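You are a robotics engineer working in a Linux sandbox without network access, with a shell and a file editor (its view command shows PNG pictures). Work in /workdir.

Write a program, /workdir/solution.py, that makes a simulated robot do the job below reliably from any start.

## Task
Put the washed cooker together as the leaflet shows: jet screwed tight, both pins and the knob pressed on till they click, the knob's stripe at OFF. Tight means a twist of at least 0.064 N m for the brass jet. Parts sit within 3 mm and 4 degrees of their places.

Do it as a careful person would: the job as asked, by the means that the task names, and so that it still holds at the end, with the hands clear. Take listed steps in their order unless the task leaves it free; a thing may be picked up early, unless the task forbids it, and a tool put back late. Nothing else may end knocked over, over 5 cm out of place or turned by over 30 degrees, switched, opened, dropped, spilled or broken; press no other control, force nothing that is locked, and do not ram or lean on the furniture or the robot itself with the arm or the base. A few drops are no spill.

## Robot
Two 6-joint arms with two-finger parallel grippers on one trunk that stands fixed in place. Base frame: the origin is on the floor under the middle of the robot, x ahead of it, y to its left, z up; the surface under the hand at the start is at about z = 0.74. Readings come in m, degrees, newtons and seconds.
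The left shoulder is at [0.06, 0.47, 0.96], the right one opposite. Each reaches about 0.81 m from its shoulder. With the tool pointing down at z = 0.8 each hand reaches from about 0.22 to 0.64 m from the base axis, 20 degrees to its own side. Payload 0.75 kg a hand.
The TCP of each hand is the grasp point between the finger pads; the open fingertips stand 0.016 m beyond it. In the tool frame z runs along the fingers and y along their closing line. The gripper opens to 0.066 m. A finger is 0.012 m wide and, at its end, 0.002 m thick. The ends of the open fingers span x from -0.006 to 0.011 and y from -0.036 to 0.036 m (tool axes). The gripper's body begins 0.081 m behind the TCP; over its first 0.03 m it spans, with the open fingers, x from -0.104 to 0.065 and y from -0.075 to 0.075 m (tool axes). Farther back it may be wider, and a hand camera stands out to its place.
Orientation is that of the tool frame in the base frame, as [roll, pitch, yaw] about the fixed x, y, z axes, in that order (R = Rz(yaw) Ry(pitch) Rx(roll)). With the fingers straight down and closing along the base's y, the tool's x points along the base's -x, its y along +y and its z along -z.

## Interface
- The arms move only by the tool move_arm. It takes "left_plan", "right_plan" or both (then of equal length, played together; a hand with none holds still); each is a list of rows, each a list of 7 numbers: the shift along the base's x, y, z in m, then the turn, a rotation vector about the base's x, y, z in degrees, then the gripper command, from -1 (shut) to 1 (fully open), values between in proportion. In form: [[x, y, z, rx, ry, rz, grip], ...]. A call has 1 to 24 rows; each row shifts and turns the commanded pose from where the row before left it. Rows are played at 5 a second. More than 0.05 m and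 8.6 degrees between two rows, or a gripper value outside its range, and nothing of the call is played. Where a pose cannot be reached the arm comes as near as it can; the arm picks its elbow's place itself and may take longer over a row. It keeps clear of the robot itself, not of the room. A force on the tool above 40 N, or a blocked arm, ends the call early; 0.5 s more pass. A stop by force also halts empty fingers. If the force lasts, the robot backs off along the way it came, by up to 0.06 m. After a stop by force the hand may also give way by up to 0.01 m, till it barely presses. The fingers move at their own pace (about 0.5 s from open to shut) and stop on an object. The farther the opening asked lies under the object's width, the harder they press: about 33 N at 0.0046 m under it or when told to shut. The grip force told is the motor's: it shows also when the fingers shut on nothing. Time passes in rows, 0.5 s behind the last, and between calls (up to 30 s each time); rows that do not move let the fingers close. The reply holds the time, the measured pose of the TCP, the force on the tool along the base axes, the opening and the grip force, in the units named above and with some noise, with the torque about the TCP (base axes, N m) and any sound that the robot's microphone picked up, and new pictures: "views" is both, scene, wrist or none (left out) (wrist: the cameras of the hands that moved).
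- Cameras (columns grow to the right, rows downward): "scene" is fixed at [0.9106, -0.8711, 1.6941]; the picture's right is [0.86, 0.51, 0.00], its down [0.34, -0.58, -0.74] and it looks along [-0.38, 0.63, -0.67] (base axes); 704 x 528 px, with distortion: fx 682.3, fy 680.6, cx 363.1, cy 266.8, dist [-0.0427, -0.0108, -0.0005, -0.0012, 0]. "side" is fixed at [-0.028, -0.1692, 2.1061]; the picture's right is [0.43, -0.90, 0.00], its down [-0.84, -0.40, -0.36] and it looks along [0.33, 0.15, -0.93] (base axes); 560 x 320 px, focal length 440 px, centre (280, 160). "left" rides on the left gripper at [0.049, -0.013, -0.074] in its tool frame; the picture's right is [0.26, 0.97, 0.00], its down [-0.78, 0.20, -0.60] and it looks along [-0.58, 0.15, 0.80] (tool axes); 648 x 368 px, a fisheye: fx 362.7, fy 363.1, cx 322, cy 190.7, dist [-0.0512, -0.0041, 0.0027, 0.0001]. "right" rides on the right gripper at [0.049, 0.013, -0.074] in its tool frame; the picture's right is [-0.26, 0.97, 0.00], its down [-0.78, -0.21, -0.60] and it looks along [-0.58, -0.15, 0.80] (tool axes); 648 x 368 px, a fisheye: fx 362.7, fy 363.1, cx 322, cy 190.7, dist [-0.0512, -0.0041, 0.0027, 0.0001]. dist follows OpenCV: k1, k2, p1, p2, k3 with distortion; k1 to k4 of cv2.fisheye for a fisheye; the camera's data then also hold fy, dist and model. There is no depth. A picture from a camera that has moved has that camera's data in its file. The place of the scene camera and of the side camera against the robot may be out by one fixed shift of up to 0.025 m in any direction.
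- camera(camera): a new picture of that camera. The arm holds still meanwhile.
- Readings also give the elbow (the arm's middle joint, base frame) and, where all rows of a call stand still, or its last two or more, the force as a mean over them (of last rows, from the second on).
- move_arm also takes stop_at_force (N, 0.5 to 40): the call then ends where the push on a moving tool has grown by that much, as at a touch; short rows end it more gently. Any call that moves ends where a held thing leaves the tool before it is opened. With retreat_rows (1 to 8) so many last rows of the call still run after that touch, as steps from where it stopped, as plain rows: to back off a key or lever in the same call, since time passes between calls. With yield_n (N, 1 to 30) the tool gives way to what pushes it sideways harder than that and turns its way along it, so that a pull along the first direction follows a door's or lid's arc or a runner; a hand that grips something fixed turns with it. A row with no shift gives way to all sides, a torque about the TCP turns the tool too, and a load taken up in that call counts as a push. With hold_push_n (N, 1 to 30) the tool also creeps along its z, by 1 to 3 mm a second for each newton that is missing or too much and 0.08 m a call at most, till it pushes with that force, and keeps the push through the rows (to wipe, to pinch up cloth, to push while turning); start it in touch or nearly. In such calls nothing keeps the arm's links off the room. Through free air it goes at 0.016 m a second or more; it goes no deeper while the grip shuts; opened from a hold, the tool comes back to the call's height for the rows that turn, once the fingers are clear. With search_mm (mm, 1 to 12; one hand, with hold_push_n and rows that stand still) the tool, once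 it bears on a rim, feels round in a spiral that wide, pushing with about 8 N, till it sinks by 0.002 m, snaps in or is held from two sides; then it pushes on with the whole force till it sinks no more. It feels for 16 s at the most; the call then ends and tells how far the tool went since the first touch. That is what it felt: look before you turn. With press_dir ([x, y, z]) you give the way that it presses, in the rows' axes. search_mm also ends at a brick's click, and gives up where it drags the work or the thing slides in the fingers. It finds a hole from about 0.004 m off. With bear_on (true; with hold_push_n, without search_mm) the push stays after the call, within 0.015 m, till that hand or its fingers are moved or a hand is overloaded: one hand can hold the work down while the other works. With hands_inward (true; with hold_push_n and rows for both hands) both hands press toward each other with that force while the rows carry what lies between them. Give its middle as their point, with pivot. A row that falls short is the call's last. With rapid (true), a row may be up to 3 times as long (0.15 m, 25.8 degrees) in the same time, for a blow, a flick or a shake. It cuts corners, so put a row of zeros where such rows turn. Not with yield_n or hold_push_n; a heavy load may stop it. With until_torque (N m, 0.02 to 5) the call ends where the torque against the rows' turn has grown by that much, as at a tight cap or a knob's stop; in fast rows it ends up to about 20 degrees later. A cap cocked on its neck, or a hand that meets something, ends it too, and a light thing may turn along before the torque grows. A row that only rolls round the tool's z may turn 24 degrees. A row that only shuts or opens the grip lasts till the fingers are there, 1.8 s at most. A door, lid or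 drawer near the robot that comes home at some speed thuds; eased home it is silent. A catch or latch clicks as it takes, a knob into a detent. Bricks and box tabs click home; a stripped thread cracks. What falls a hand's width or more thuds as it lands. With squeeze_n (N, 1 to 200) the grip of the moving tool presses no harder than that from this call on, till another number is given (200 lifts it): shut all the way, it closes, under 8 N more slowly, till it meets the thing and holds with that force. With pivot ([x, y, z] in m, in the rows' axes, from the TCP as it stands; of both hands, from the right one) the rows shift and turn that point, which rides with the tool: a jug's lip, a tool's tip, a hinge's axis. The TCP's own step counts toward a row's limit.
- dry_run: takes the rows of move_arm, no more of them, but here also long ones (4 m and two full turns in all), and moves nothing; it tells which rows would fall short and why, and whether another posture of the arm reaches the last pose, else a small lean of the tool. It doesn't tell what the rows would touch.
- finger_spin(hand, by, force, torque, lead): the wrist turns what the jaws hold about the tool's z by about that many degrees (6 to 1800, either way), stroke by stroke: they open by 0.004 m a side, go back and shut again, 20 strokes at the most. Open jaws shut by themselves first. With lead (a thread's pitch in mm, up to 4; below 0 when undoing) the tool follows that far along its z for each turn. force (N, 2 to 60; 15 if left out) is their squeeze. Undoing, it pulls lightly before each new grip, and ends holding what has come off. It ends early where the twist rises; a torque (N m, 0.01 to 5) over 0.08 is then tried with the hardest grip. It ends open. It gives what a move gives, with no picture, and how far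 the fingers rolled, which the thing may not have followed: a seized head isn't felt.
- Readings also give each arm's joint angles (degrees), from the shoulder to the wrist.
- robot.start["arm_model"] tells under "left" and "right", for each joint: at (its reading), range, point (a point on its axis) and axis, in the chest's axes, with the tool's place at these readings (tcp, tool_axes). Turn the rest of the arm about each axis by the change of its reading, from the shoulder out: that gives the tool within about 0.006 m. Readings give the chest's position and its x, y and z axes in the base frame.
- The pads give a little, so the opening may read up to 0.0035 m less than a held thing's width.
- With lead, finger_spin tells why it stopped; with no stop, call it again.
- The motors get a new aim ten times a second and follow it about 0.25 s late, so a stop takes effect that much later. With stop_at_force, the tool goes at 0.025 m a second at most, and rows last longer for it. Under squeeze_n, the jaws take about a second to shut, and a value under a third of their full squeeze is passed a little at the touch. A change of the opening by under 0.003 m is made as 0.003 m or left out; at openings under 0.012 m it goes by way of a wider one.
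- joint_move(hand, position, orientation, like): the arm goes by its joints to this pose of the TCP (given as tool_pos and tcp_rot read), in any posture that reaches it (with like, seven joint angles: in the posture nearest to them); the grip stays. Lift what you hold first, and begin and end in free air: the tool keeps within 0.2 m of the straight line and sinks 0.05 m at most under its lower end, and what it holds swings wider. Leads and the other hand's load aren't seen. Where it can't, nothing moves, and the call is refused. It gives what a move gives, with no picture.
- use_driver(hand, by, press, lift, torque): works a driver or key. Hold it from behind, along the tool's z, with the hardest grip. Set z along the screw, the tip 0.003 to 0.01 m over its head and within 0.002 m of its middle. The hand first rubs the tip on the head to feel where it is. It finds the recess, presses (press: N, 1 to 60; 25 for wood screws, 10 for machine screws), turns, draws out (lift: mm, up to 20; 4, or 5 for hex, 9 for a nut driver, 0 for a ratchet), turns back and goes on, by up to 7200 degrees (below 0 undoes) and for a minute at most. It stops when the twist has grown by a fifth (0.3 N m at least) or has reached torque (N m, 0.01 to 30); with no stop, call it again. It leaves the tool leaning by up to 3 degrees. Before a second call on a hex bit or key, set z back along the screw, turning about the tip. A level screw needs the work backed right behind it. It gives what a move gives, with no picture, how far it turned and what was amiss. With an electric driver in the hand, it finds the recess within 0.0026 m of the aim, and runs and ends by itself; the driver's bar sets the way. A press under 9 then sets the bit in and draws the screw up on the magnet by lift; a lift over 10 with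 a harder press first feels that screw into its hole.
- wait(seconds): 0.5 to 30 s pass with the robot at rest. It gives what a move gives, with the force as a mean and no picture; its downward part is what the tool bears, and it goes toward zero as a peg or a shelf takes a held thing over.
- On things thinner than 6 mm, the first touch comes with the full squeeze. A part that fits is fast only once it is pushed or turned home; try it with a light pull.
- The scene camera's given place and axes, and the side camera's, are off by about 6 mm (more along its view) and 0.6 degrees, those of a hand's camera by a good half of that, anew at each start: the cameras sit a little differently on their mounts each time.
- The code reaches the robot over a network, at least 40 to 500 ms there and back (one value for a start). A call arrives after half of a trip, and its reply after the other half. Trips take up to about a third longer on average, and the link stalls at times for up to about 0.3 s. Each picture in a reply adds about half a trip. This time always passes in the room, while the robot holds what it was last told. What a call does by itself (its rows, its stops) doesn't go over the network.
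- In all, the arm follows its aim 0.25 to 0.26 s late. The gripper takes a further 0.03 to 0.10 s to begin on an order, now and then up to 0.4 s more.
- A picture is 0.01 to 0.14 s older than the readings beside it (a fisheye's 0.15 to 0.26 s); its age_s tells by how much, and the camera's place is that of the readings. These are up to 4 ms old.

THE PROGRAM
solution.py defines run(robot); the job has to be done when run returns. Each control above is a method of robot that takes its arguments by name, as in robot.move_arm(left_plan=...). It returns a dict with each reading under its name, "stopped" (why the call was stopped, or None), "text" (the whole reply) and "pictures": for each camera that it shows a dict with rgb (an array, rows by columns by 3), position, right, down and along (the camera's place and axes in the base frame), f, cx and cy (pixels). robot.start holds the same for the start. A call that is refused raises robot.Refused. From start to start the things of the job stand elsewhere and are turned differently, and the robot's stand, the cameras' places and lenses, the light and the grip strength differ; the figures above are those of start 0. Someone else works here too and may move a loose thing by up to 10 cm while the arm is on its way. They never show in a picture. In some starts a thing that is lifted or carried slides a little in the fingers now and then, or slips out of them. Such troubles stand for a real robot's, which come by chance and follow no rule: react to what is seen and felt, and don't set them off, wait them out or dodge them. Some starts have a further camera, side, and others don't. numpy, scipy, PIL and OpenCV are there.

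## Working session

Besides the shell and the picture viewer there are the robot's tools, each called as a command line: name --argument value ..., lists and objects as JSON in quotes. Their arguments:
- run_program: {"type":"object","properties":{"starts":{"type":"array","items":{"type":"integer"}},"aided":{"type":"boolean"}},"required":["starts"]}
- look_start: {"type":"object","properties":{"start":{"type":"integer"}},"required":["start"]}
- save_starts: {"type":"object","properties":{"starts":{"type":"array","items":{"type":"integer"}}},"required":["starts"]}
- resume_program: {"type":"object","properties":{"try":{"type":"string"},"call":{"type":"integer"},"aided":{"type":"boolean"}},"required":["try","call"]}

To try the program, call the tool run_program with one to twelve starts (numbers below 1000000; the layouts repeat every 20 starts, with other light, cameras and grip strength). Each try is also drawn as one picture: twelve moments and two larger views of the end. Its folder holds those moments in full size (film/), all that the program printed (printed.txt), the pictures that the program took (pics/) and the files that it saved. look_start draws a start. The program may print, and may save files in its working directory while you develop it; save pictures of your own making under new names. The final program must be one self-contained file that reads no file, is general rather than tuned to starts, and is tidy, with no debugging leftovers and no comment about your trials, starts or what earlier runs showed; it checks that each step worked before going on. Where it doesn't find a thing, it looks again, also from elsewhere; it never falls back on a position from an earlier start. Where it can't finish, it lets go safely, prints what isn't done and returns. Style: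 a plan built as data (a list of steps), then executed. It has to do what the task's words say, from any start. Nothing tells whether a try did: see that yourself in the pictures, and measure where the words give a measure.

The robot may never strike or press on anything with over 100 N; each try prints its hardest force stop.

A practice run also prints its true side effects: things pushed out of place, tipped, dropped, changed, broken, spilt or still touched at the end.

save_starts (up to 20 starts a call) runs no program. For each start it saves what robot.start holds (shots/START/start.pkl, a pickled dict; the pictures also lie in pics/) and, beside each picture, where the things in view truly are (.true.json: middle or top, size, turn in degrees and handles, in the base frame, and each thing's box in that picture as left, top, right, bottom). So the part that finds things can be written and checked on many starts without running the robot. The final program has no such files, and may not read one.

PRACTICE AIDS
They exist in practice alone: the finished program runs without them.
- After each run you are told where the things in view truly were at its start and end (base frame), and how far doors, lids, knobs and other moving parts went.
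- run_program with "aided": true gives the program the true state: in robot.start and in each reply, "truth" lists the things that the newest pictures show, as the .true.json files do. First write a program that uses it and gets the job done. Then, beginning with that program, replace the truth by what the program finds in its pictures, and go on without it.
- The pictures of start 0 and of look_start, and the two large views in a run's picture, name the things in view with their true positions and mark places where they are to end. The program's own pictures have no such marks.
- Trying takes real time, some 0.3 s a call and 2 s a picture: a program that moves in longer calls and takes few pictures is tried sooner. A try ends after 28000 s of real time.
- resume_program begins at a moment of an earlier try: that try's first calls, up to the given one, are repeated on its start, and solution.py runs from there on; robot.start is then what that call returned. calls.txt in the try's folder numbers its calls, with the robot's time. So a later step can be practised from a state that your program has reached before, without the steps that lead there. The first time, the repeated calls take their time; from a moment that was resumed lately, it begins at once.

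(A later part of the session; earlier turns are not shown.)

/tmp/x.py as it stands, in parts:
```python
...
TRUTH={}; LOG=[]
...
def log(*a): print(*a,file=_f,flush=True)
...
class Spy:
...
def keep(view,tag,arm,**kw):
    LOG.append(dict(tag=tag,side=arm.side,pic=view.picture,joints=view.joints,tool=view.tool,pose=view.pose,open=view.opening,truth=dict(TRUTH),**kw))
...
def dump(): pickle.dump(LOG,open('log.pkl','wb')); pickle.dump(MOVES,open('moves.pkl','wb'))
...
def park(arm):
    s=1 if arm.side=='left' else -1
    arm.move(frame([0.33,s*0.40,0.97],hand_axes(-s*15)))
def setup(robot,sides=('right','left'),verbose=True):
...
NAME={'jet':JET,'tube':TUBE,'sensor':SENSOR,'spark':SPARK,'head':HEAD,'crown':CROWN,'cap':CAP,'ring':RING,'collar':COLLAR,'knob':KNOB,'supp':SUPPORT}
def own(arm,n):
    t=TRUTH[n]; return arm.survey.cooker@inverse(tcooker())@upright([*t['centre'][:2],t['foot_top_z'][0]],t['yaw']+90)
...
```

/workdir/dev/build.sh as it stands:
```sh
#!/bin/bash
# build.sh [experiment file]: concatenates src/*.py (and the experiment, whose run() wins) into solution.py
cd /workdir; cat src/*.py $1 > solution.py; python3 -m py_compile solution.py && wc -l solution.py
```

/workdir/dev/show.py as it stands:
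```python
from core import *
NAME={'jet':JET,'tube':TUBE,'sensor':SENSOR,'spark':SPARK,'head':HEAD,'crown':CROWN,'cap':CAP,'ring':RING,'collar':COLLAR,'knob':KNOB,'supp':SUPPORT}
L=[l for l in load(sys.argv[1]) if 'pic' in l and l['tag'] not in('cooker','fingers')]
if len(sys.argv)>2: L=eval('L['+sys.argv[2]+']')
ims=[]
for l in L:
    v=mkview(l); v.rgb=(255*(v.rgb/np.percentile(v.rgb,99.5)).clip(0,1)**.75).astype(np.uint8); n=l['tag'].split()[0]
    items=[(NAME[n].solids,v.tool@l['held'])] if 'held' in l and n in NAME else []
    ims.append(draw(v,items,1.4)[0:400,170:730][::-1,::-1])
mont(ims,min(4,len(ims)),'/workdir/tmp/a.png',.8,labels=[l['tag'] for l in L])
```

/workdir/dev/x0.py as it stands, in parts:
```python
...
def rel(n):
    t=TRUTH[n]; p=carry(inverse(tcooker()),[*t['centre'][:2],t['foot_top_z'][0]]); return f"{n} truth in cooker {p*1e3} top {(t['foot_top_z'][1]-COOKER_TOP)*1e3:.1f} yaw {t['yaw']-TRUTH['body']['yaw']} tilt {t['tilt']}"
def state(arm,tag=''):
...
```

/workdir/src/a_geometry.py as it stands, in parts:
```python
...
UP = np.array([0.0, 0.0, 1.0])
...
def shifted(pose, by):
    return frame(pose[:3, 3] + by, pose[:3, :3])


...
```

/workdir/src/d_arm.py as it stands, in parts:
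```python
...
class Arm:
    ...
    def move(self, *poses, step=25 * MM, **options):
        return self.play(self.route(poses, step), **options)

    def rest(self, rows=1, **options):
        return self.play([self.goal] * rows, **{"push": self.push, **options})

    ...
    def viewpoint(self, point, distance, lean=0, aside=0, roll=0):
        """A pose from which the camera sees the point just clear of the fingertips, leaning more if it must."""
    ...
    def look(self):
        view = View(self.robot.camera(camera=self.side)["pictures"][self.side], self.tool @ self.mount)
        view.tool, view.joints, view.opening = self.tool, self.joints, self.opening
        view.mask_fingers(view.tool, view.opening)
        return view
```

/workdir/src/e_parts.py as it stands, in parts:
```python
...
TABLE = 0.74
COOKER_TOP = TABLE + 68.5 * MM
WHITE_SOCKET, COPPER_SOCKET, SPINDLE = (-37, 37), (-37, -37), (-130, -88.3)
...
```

```bash
cd /workdir; cat runs/027_start0/log.txt | cut -c1-200 | grep -v "^  \[.*\(hover\|down\)" | sed 's/truth in cooker//'; python3 dev/show.py 027
```

```text
knob azimuth 0 58.14758547759941
knob look1 [ 0.1 -0.3 -0.9  0.  -0.   0.4] 0.73
knob look2 [ 0.  -0.5 -0.7 -0.3 -0.1 -1. ] 0.68
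knob look3 [-0.2 -0.1  0.4 -0.6  0.2 -0. ] 0.6
  [559] closed miss [ 1.7  1.5  1.5  0.4 -0.1 -0.2] F [2.5 7.1 5.2] T [-13.  18.  -8.] open 10.8 32.8
  [562] lifted miss [ 0.2 -0.2 -5.4 -0.5  0.5  0. ] F [-0.8 -0.7 -4.4] T [ 5. -6. -1.] open 10.8 33.3
knob held [-0.3 -0.3  0.2 -0.4  2.9 -0.3] 0.66 truth [-0.1  0.  -0.1] 1
delta 1.211395183678178 20
knob held [-0.4 -0.2  0.1 -0.1  3.1 -0.5] 0.66 truth [-0.2  0.4 -0.5] 1
cooker refit [ 0.   0.4  0.3 -0.   0.1  0.2] 114 0.55
checkpoint knob call 567
   h 13 foot [ 2.7  0.4 14.7] F [-0.4 -0.4  2.8] knob  [-129.4  -85.6   23.5] top 48.5 yaw 0.0 tilt 1 10.8
   h 10 foot [ 2.6 -0.2 12.5] F [0.3 1.4 2.4] knob  [-128.3  -86.5   21.5] top 46.5 yaw -1.0 tilt 1 10.8
   h 7 foot [ 2.8 -0.3 12. ] F [-0.1  0.6  7.9] knob  [-128.3  -86.5   20.5] top 46.5 yaw -1.0 tilt 1 10.8
   h 4 foot [ 2.8 -0.3 12. ] F [-3.3 -2.   9. ] knob  [-128.3  -86.5   20.5] top 46.5 yaw -1.0 tilt 1 10.8
   h 1 foot [ 2.9 -0.2 11.8] F [-2.1 -0.4 14.5] knob  [-128.4  -85.5   20.5] top 45.5 yaw -1.0 tilt 0 10.9
  push 3 foot [ 3.  -0.3 11.8] F [-2.9 -1.5 15.8] knob  [-128.3  -86.5   20.5] top 46.5 yaw -1.0 tilt 1 [] 10.8
  push 6 foot [ 2.7 -0.4 11.5] F [-3.  -4.6 17.8] knob  [-128.3  -86.5   19.5] top 46.5 yaw -2.0 tilt 2 [] 10.9
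  call 577 {'heard': 'snap'}
  push 9 foot [ 0.5 -0.1  1.6] F [ 2.4  0.7 11.6] knob  [-129.3  -87.6   10.5] top 36.5 yaw -2.0 tilt 2 ['heard: snap'] 11.1
released knob  [-130.3  -87.6   10.5] top 35.5 yaw -2.0 tilt 0
left knob  [-130.3  -87.6   10.5] top 35.5 yaw -2.0 tilt 0 [0.495, 0.034, 0.785]
checkpoint knobbed call 583
supp lean 22
supp azimuth -0.8015233788065098 -17.56614594460425
supp look1 [ 1.3  0.7 -1.1  0.1 -0.6  0.1] 0.75
supp look2 [ 1.4  0.6 -0.2  0.1 -0.7  0.1] 0.7
supp look3 [-0.   0.3  1.1  0.2  0.4  0. ] 0.75
  [594] closed miss [ 0.3 -1.4 -0.3 -0.2  0.1  0. ] F [-2.6  0.7  5. ] T [17.  9. 18.] open 5.6 33.1
  [597] lifted miss [-4.1 -0.5 -7.2  0.3  1.2 -0.4] F [ 0.5 -1.  -7.9] T [-4.  1.  0.] open 5.6 32.9
supp held [ 0.5 -0.7  1.4 -0.5  0.  -0.6] 0.73 truth [ 0.1 -1.  -1.2] 1
supp held [ 0.5 -0.8  1.3 -0.6 -0.4 -0.7] 0.68 truth [ 0.5 -0.8 -0.8] 1
cooker refit [ 0.3 -0.3  0.2 -0.2  0.1  0.2] 127 0.42
checkpoint supp call 602
   h 20.0 foot [ 0.4  0.3 20.9] F [-0.5  2.4  0. ] supp  [ 1.4 -0.6 20.5] top 85.5 yaw -1.0 tilt 1 5.5
   h 16.0 foot [ 0.4  0.5 17. ] F [ 1.3 -0.8 -0.1] supp  [ 1.4 -0.6 16.5] top 81.5 yaw -1.0 tilt 1 5.5
   h 12.0 foot [ 1.6 -0.1 13.9] F [ 1.8 -0.5  0. ] supp  [ 1.4 -1.6 14.5] top 77.5 yaw -1.0 tilt 1 5.6
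   h 8.0 foot [ 1.5 -0.4 11.1] F [ 0.9 -0.6  0.2] supp  [ 1.4 -1.6 10.5] top 75.5 yaw -1.0 tilt 1 5.6
   h 4.0 foot [ 1.  -0.2  5.8] F [ 0.8 -0.8  0.3] supp  [ 0.4 -1.7  5.5] top 70.5 yaw -1.0 tilt 1 5.6
   h 0.0 foot [ 0.4 -0.2  1.2] F [ 1.6 -0.1 -0.8] supp  [ 0.4 -0.7  0.5] top 65.5 yaw 0.0 tilt 1 5.6
   h -2.0 foot [ 1.4 -0.2  0.7] F [-0.7  1.5  0.5] supp  [ 0.4 -1.7  1.5] top 63.5 yaw 0.0 tilt 1 5.6
   h -4.0 foot [ 1.8 -0.3  0.3] F [-0.1 -0.3  1.6] supp  [ 1.4 -1.6  1.5] top 63.5 yaw -1.0 tilt 0 5.6
released supp  [ 1.4 -1.6  1.5] top 61.5 yaw -1.0 tilt 0
left supp  [ 1.4 -1.6  1.5] top 61.5 yaw -1.0 tilt 0 [0.495, 0.034, 0.785]
```

```bash
cd /workdir; ls runs/027_start0/film | tail -4; ls runs/003_start0/pics | head -30; ls pics | head
```

```text
08_944s.png
09_996s.png
10_996s.png
11_1036s.png
000_left.json
000_left.png
000_right.json
000_right.png
000_scene.json
000_scene.png
000_side.json
000_side.png
004_left.json
004_left.png
006_left.json
006_left.png
008_left.json
008_left.png
011_left.json
011_left.png
013_left.json
013_left.png
015_left.json
015_left.png
```

View /workdir/runs/027_start0/film.png

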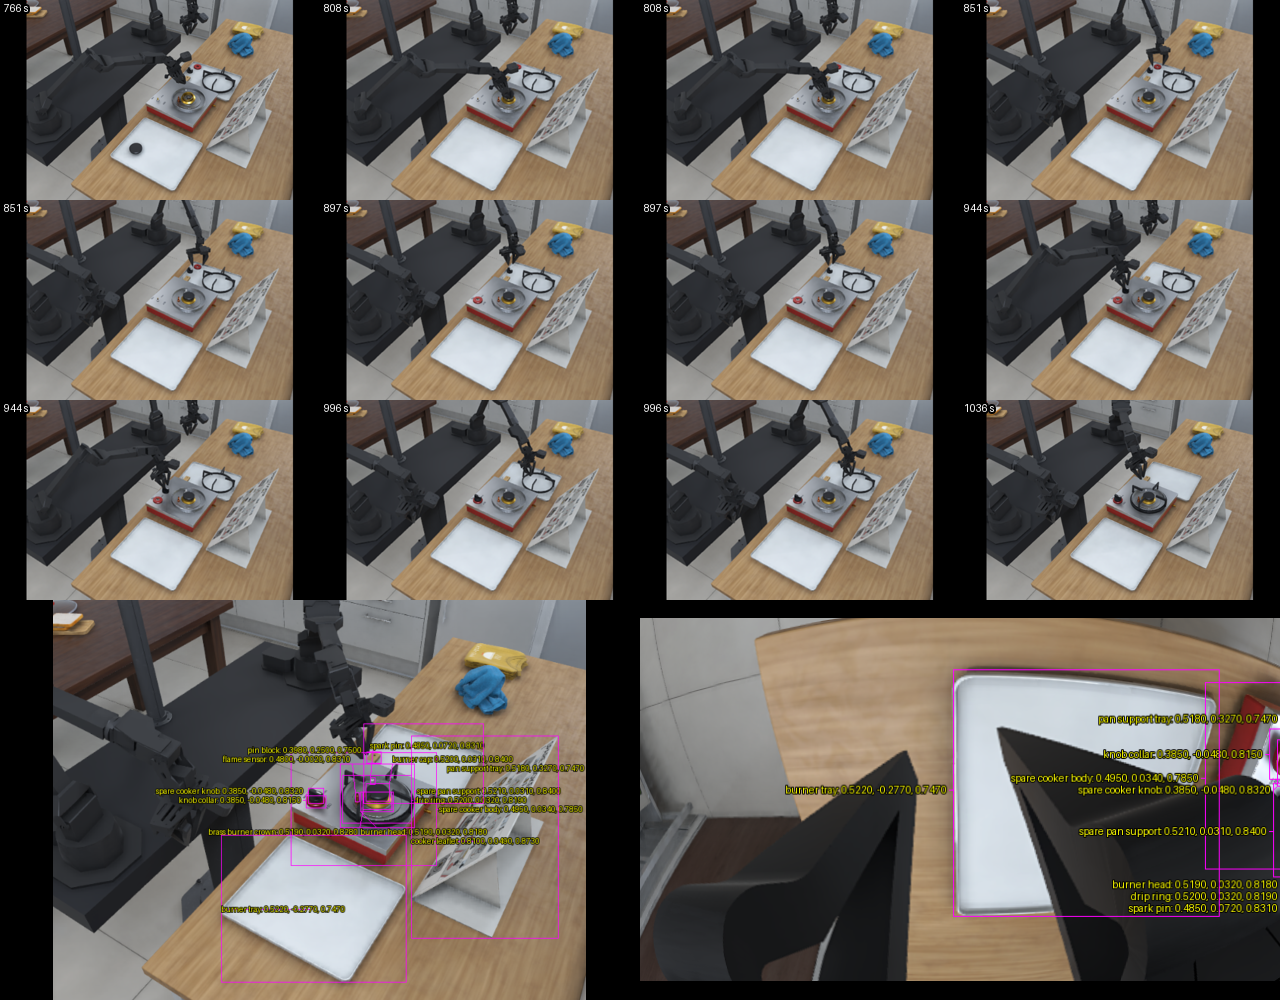

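```bash
cd /workdir/dev
sed -i 's/COOKER_TOP = TABLE + 68.5/COOKER_TOP = TABLE + 69.5/' ../src/e_parts.py
cat > x1.py <<'EOF'

def run(robot):
    robot=Spy(robot)
    try:
        arms=setup(robot)
        for side in ('left','right'):
            arm=arms[side]; s=1 if side=='left' else -1; park(arms['left' if s<0 else 'right'])
            for x,y in ((.42,.24),(.42,.42),(.60,.42),(.60,.24)):
                arm.move(arm.viewpoint(np.array([x,s*y,TABLE]),.36,-9)); arm.rest(); keep(arm.look(),'survey',arm)
            for n,part in NAME.items():
                if part.side==side and n in TRUTH:
                    P=own(arm,n); pose=arm.viewpoint(P[:3,3]+UP*part.height/2,.26 if n in('ring','supp') else .18)
                    if pose is None: log('no viewpoint',n); continue
                    arm.move(shifted(pose,UP*.03),pose); arm.rest(); keep(arm.look(),n,arm)
    finally: dump()
EOF
cat x0.py x1.py > /tmp/x.py; ./build.sh /tmp/x.py
```

```text
1015 solution.py
```

run_program --starts '[17,18,5,13]' --aided true

```text
start 17: the program ran to its end; ended at 135 s after 121 calls; force stops 0; side effects: none; picture: runs/028_start17/film.png
truly, at the start (base frame, m): spare cooker body middle [0.471, -0.024, 0.785], turned -86.0 degrees; mixing tube middle [0.66, -0.437, 0.752], turned 84.0 degrees; burner head middle [0.352, -0.244, 0.755], turned -90.0 degrees; brass burner crown middle [0.352, -0.346, 0.754], turned -90.0 degrees; burner cap middle [0.405, -0.431, 0.751], turned -90.0 degrees; drip ring middle [0.522, -0.294, 0.753], turned -90.0 degrees; spare pan support middle [0.508, 0.302, 0.774], turned -83.0 degrees; knob collar middle [0.338, 0.366, 0.748], turned -38.0 degrees; brass jet middle [0.49, -0.433, 0.754], turned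 90.0 degrees; spare cooker knob middle [0.317, 0.296, 0.756], turned -173.0 degrees; spark pin middle [0.349, 0.187, 0.765], turned 97.0 degrees; flame sensor middle [0.344, 0.227, 0.765], turned 97.0 degrees; pin block middle [0.346, 0.207, 0.75], turned -83.0 degrees; pan support tray middle [0.454, 0.296, 0.747], turned -83.0 degrees; burner tray middle [0.46, -0.33, 0.747], turned -90.0 degrees
truly, at the end (base frame, m): spare cooker body middle [0.471, -0.024, 0.785], turned -86.0 degrees; mixing tube middle [0.66, -0.437, 0.752], turned 84.0 degrees; burner head middle [0.352, -0.244, 0.755], turned -90.0 degrees; brass burner crown middle [0.352, -0.346, 0.754], turned -90.0 degrees; burner cap middle [0.405, -0.431, 0.751], turned -90.0 degrees; drip ring middle [0.522, -0.294, 0.753], turned -90.0 degrees; spare pan support middle [0.508, 0.302, 0.774], turned -83.0 degrees; knob collar middle [0.338, 0.366, 0.748], turned -38.0 degrees; brass jet middle [0.49, -0.433, 0.754], turned 90.0 degrees; spare cooker knob middle [0.317, 0.296, 0.756], turned -173.0 degrees; spark pin middle [0.349, 0.187, 0.765], turned 97.0 degrees; flame sensor middle [0.344, 0.227, 0.765], turned 97.0 degrees; burner tray middle [0.46, -0.33, 0.747], turned -90.0 degrees; pan support tray middle [0.454, 0.296, 0.747], turned -83.0 degrees; pin block middle [0.346, 0.207, 0.75], turned -83.0 degrees; cooker leaflet middle [0.758, 0.0, 0.873], turned -92.0 degrees

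start 18: the program ran to its end; ended at 177 s after 121 calls; force stops 0; side effects: none; picture: runs/028_start18/film.png
truly, at the start (base frame, m): spare cooker body middle [0.477, 0.028, 0.785], turned -3.0 degrees; mixing tube middle [0.57, -0.383, 0.761], turned -90.0 degrees; burner head middle [0.352, -0.194, 0.755], turned -90.0 degrees; brass burner crown middle [0.352, -0.296, 0.754], turned -90.0 degrees; burner cap middle [0.405, -0.381, 0.751], turned -90.0 degrees; drip ring middle [0.522, -0.244, 0.753], turned -90.0 degrees; spare pan support middle [0.5, 0.356, 0.774], turned -85.0 degrees; knob collar middle [0.327, 0.435, 0.748], turned -68.0 degrees; brass jet middle [0.49, -0.383, 0.754], turned 90.0 degrees; spare cooker knob middle [0.359, 0.338, 0.756], turned -4.0 degrees; spark pin middle [0.338, 0.245, 0.765], turned 95.0 degrees; flame sensor middle [0.334, 0.285, 0.765], turned 95.0 degrees; burner tray middle [0.46, -0.28, 0.747], turned -90.0 degrees; pin block middle [0.336, 0.265, 0.75], turned -85.0 degrees; pan support tray middle [0.446, 0.351, 0.747], turned -85.0 degrees
truly, at the end (base frame, m): spare cooker body middle [0.477, 0.028, 0.785], turned -3.0 degrees; mixing tube middle [0.57, -0.383, 0.761], turned -90.0 degrees; burner head middle [0.352, -0.194, 0.755], turned -90.0 degrees; brass burner crown middle [0.352, -0.296, 0.754], turned -90.0 degrees; burner cap middle [0.405, -0.381, 0.751], turned -90.0 degrees; drip ring middle [0.522, -0.244, 0.753], turned -90.0 degrees; spare pan support middle [0.5, 0.356, 0.774], turned -85.0 degrees; knob collar middle [0.327, 0.435, 0.748], turned -68.0 degrees; brass jet middle [0.49, -0.383, 0.754], turned 90.0 degrees; spare cooker knob middle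 [0.359, 0.338, 0.756], turned -4.0 degrees; spark pin middle [0.338, 0.245, 0.765], turned 95.0 degrees; flame sensor middle [0.334, 0.285, 0.765], turned 95.0 degrees; burner tray middle [0.46, -0.28, 0.747], turned -90.0 degrees; pin block middle [0.336, 0.265, 0.75], turned -85.0 degrees; pan support tray middle [0.446, 0.351, 0.747], turned -85.0 degrees; cooker leaflet middle [0.751, -0.025, 0.873], turned -94.0 degrees

start 5: the program ran to its end; ended at 140 s after 124 calls; force stops 0; side effects: none; picture: runs/028_start5/film.png
truly, at the start (base frame, m): spare cooker body middle [0.51, -0.02, 0.785], turned -90.0 degrees; mixing tube middle [0.752, -0.431, 0.757], turned 168.0 degrees; burner head middle [0.422, -0.223, 0.755], turned -102.0 degrees; brass burner crown middle [0.401, -0.323, 0.754], turned -102.0 degrees; burner cap middle [0.435, -0.417, 0.751], turned -102.0 degrees; drip ring middle [0.578, -0.308, 0.753], turned -102.0 degrees; spare pan support middle [0.546, 0.314, 0.774], turned 102.0 degrees; knob collar middle [0.384, 0.38, 0.748], turned -90.0 degrees; brass jet middle [0.518, -0.437, 0.754], turned 78.0 degrees; spare cooker knob middle [0.383, 0.306, 0.756], turned -90.0 degrees; spark pin middle [0.383, 0.197, 0.765], turned 90.0 degrees; flame sensor middle [0.383, 0.237, 0.765], turned 90.0 degrees; pin block middle [0.383, 0.217, 0.75], turned -90.0 degrees; pan support tray middle [0.501, 0.291, 0.747], turned -90.0 degrees; burner tray middle [0.51, -0.33, 0.747], turned -102.0 degrees
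truly, at the end (base frame, m): spare cooker body middle [0.51, -0.02, 0.785], turned -90.0 degrees; mixing tube middle [0.752, -0.431, 0.757], turned 168.0 degrees; burner head middle [0.422, -0.223, 0.755], turned -102.0 degrees; brass burner crown middle [0.401, -0.323, 0.754], turned -102.0 degrees; burner cap middle [0.435, -0.417, 0.751], turned -102.0 degrees; drip ring middle [0.578, -0.308, 0.753], turned -102.0 degrees; spare pan support middle [0.546, 0.314, 0.774], turned 102.0 degrees; knob collar middle [0.384, 0.38, 0.748], turned -90.0 degrees; brass jet middle [0.518, -0.437, 0.754], turned 78.0 degrees; spare cooker knob middle [0.383, 0.306, 0.756], turned -90.0 degrees; spark pin middle [0.383, 0.197, 0.765], turned 90.0 degrees; flame sensor middle [0.383, 0.237, 0.765], turned 90.0 degrees; burner tray middle [0.51, -0.33, 0.747], turned -102.0 degrees; pin block middle [0.383, 0.217, 0.75], turned -90.0 degrees; pan support tray middle [0.501, 0.291, 0.747], turned -90.0 degrees; cooker leaflet middle [0.812, 0.044, 0.873], turned -91.0 degrees

start 13: the program ran to its end; ended at 178 s after 124 calls; force stops 0; side effects: none; picture: runs/028_start13/film.png
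truly, at the start (base frame, m): spare cooker body middle [0.491, -0.07, 0.785], turned -90.0 degrees; mixing tube middle [0.617, -0.486, 0.761], turned -88.0 degrees; burner head middle [0.392, -0.306, 0.755], turned -88.0 degrees; brass burner crown middle [0.396, -0.408, 0.754], turned -88.0 degrees; burner cap middle [0.452, -0.491, 0.751], turned -88.0 degrees; drip ring middle [0.564, -0.349, 0.753], turned -88.0 degrees; spare pan support middle [0.537, 0.25, 0.774], turned 86.0 degrees; knob collar middle [0.385, 0.322, 0.748], turned -94.0 degrees; brass jet middle [0.537, -0.489, 0.754], turned 92.0 degrees; spare cooker knob middle [0.38, 0.248, 0.756], turned -94.0 degrees; spark pin middle [0.372, 0.139, 0.765], turned 86.0 degrees; flame sensor middle [0.375, 0.179, 0.765], turned 86.0 degrees; pin block middle [0.374, 0.159, 0.75], turned -94.0 degrees; pan support tray middle [0.497, 0.226, 0.747], turned -94.0 degrees; burner tray middle [0.503, -0.388, 0.747], turned -88.0 degrees
truly, at the end (base frame, m): spare cooker body middle [0.491, -0.07, 0.785], turned -90.0 degrees; mixing tube middle [0.617, -0.486, 0.761], turned -88.0 degrees; burner head middle [0.392, -0.306, 0.755], turned -88.0 degrees; brass burner crown middle [0.396, -0.408, 0.754], turned -88.0 degrees; burner cap middle [0.452, -0.491, 0.751], turned -88.0 degrees; drip ring middle [0.564, -0.349, 0.753], turned -88.0 degrees; spare pan support middle [0.537, 0.25, 0.774], turned 86.0 degrees; knob collar middle [0.385, 0.322, 0.748], turned -94.0 degrees; brass jet middle [0.537, -0.489, 0.754], turned 92.0 degrees; spare cooker knob middle [0.38, 0.248, 0.756], turned -94.0 degrees; spark pin middle [0.372, 0.139, 0.765], turned 86.0 degrees; flame sensor middle [0.375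, 0.179, 0.765], turned 86.0 degrees; burner tray middle [0.503, -0.388, 0.747], turned -88.0 degrees; pin block middle [0.374, 0.159, 0.75], turned -94.0 degrees; pan support tray middle [0.497, 0.226, 0.747], turned -94.0 degrees; cooker leaflet middle [0.797, -0.036, 0.873], turned -89.0 degrees
```

```bash
cd /workdir; for r in runs/02[89]* runs/03[01]*; do echo $r; grep -E "errors|mount|no view|STOP" $r/log.txt | cut -c1-200; done
```

```text
runs/028_start13
right mount [ 0.9  2.  -0.6] 0.94
errors [ 0.1 -0.2  0.4  2.4 -1.4  4.7  0.   0.  -0.1] [0.4 0.2 0.3] [0.1 0.  0. ] chi [0.9 0.6 0.6 1.1 0.3 0.9 0.6 0.4]
left mount [-10.7  -2.    9.6] 0.92
errors [-0.   0.2  0.3 -2.9  0.8  0.1 -0.  -0.1  0.1] [ 0.3  0.1 -1.4] [-0.1  0.2 -0. ] chi [0.5 1.1 0.6 0.4 0.6 0.6 0.3 0.8 0.3]
runs/028_start17
right mount [-3.5  0.5  0.5] 0.96
errors [ 0.1 -0.2  0.5  1.5 -1.5  0.4  0.  -0.  -0.1] [ 0.5 -0.   0.1] [-0.  -0.3  0. ] chi [0.5 0.3 0.7 0.5 0.6 0.2 0.3 0.4]
left mount [1.7 3.5 2. ] 0.91
errors [-0.  -0.4  0.5 -0.  -1.2 -0.7  0.  -0.1  0.2] [ 0.3 -0.4 -0.3] [-0.1  0.   0. ] chi [0.5 0.5 0.7 0.4 2.1 0.5 0.4 1. ]
runs/028_start18
right mount [ 3.9  2.3 -9.2] 0.94
errors [-0.  -0.4  0.5 -1.5  0.7 -1.7  0.  -0.1  0.2] [ 0.3  0.4 -1.6] [ 0.   0.1 -0. ] chi [0.4 0.5 0.5 0.6 0.6 0.5 0.6 0.9]
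left mount [-2.  -2.   3.4] 0.86
errors [ 0.1  0.1  0.5  0.3 -0.4  0.6  0.  -0.1  0.5] [ 0.6 -0.1 -0.2] [-0.3  0.3 -0. ] chi [0.9 0.8 1.  0.6 0.9 0.6 0.6 0.9]
runs/028_start5
right mount [-1.8 -0.  -5.7] 0.96
errors [-0.  -0.2  0.3 -1.5 -0.4  0.6  0.  -0.1  0. ] [ 0.3 -0.2 -0.1] [-0.  -0.2  0. ] chi [1.6 0.8 1.3 0.9 0.5 0.6 0.4 0.5]
left mount [-0.9  1.4  1.7] 0.95
errors [-0.  -0.2  0.2 -0.  -0.  -5.   0.  -0.1  0.1] [ 0.2 -0.1 -0.8] [0.  0.1 0.1] chi [0.5 0.5 0.7 0.8 0.5 0.6 0.3 1.3 0.6]
runs/03[01]*grep: runs/03[01]*/log.txt: No such file or directory
```

```bash
cd /workdir; ls; wc -l src/* dev/*.py; ls runs | tail -30
```

```text
__pycache__
dev
pics
runs
shots
solution.py
src
start0
tmp
   92 src/a_geometry.py
  124 src/b_shapes.py
  190 src/c_view.py
  236 src/d_arm.py
   63 src/e_parts.py
   92 src/f_survey.py
   55 src/g_work.py
   12 dev/b2.py
   24 dev/b3.py
   42 dev/base0.py
   98 dev/bodyfit.py
   28 dev/core.py
   18 dev/fing.py
   45 dev/fing2.py
   22 dev/jx.py
   12 dev/kin0.py
   24 dev/lay.py
   10 dev/mont.py
   10 dev/plot.py
   53 dev/shapefit.py
   17 dev/sheet.py
   10 dev/show.py
    8 dev/t1.py
   12 dev/t2.py
   13 dev/t3.py
   19 dev/t4.py
   14 dev/t5.py
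   20 dev/t6.py
   36 dev/vis0.py
  148 dev/x0.py
   15 dev/x1.py
   13 dev/z.py
 1575 total
002_start1
003_start0
004_start10
005_start2
006_start9
007_start9
008_start9
009_start9
010_start9
011_start9
012_start0
013_start0
014_start0
015_start0
016_start0
017_start0
018_start0
019_start0
020_start0
021_start0
022_start0
023_start0
024_start0
025_start0
026_start0
027_start0
028_start13
028_start17
028_start18
028_start5
```

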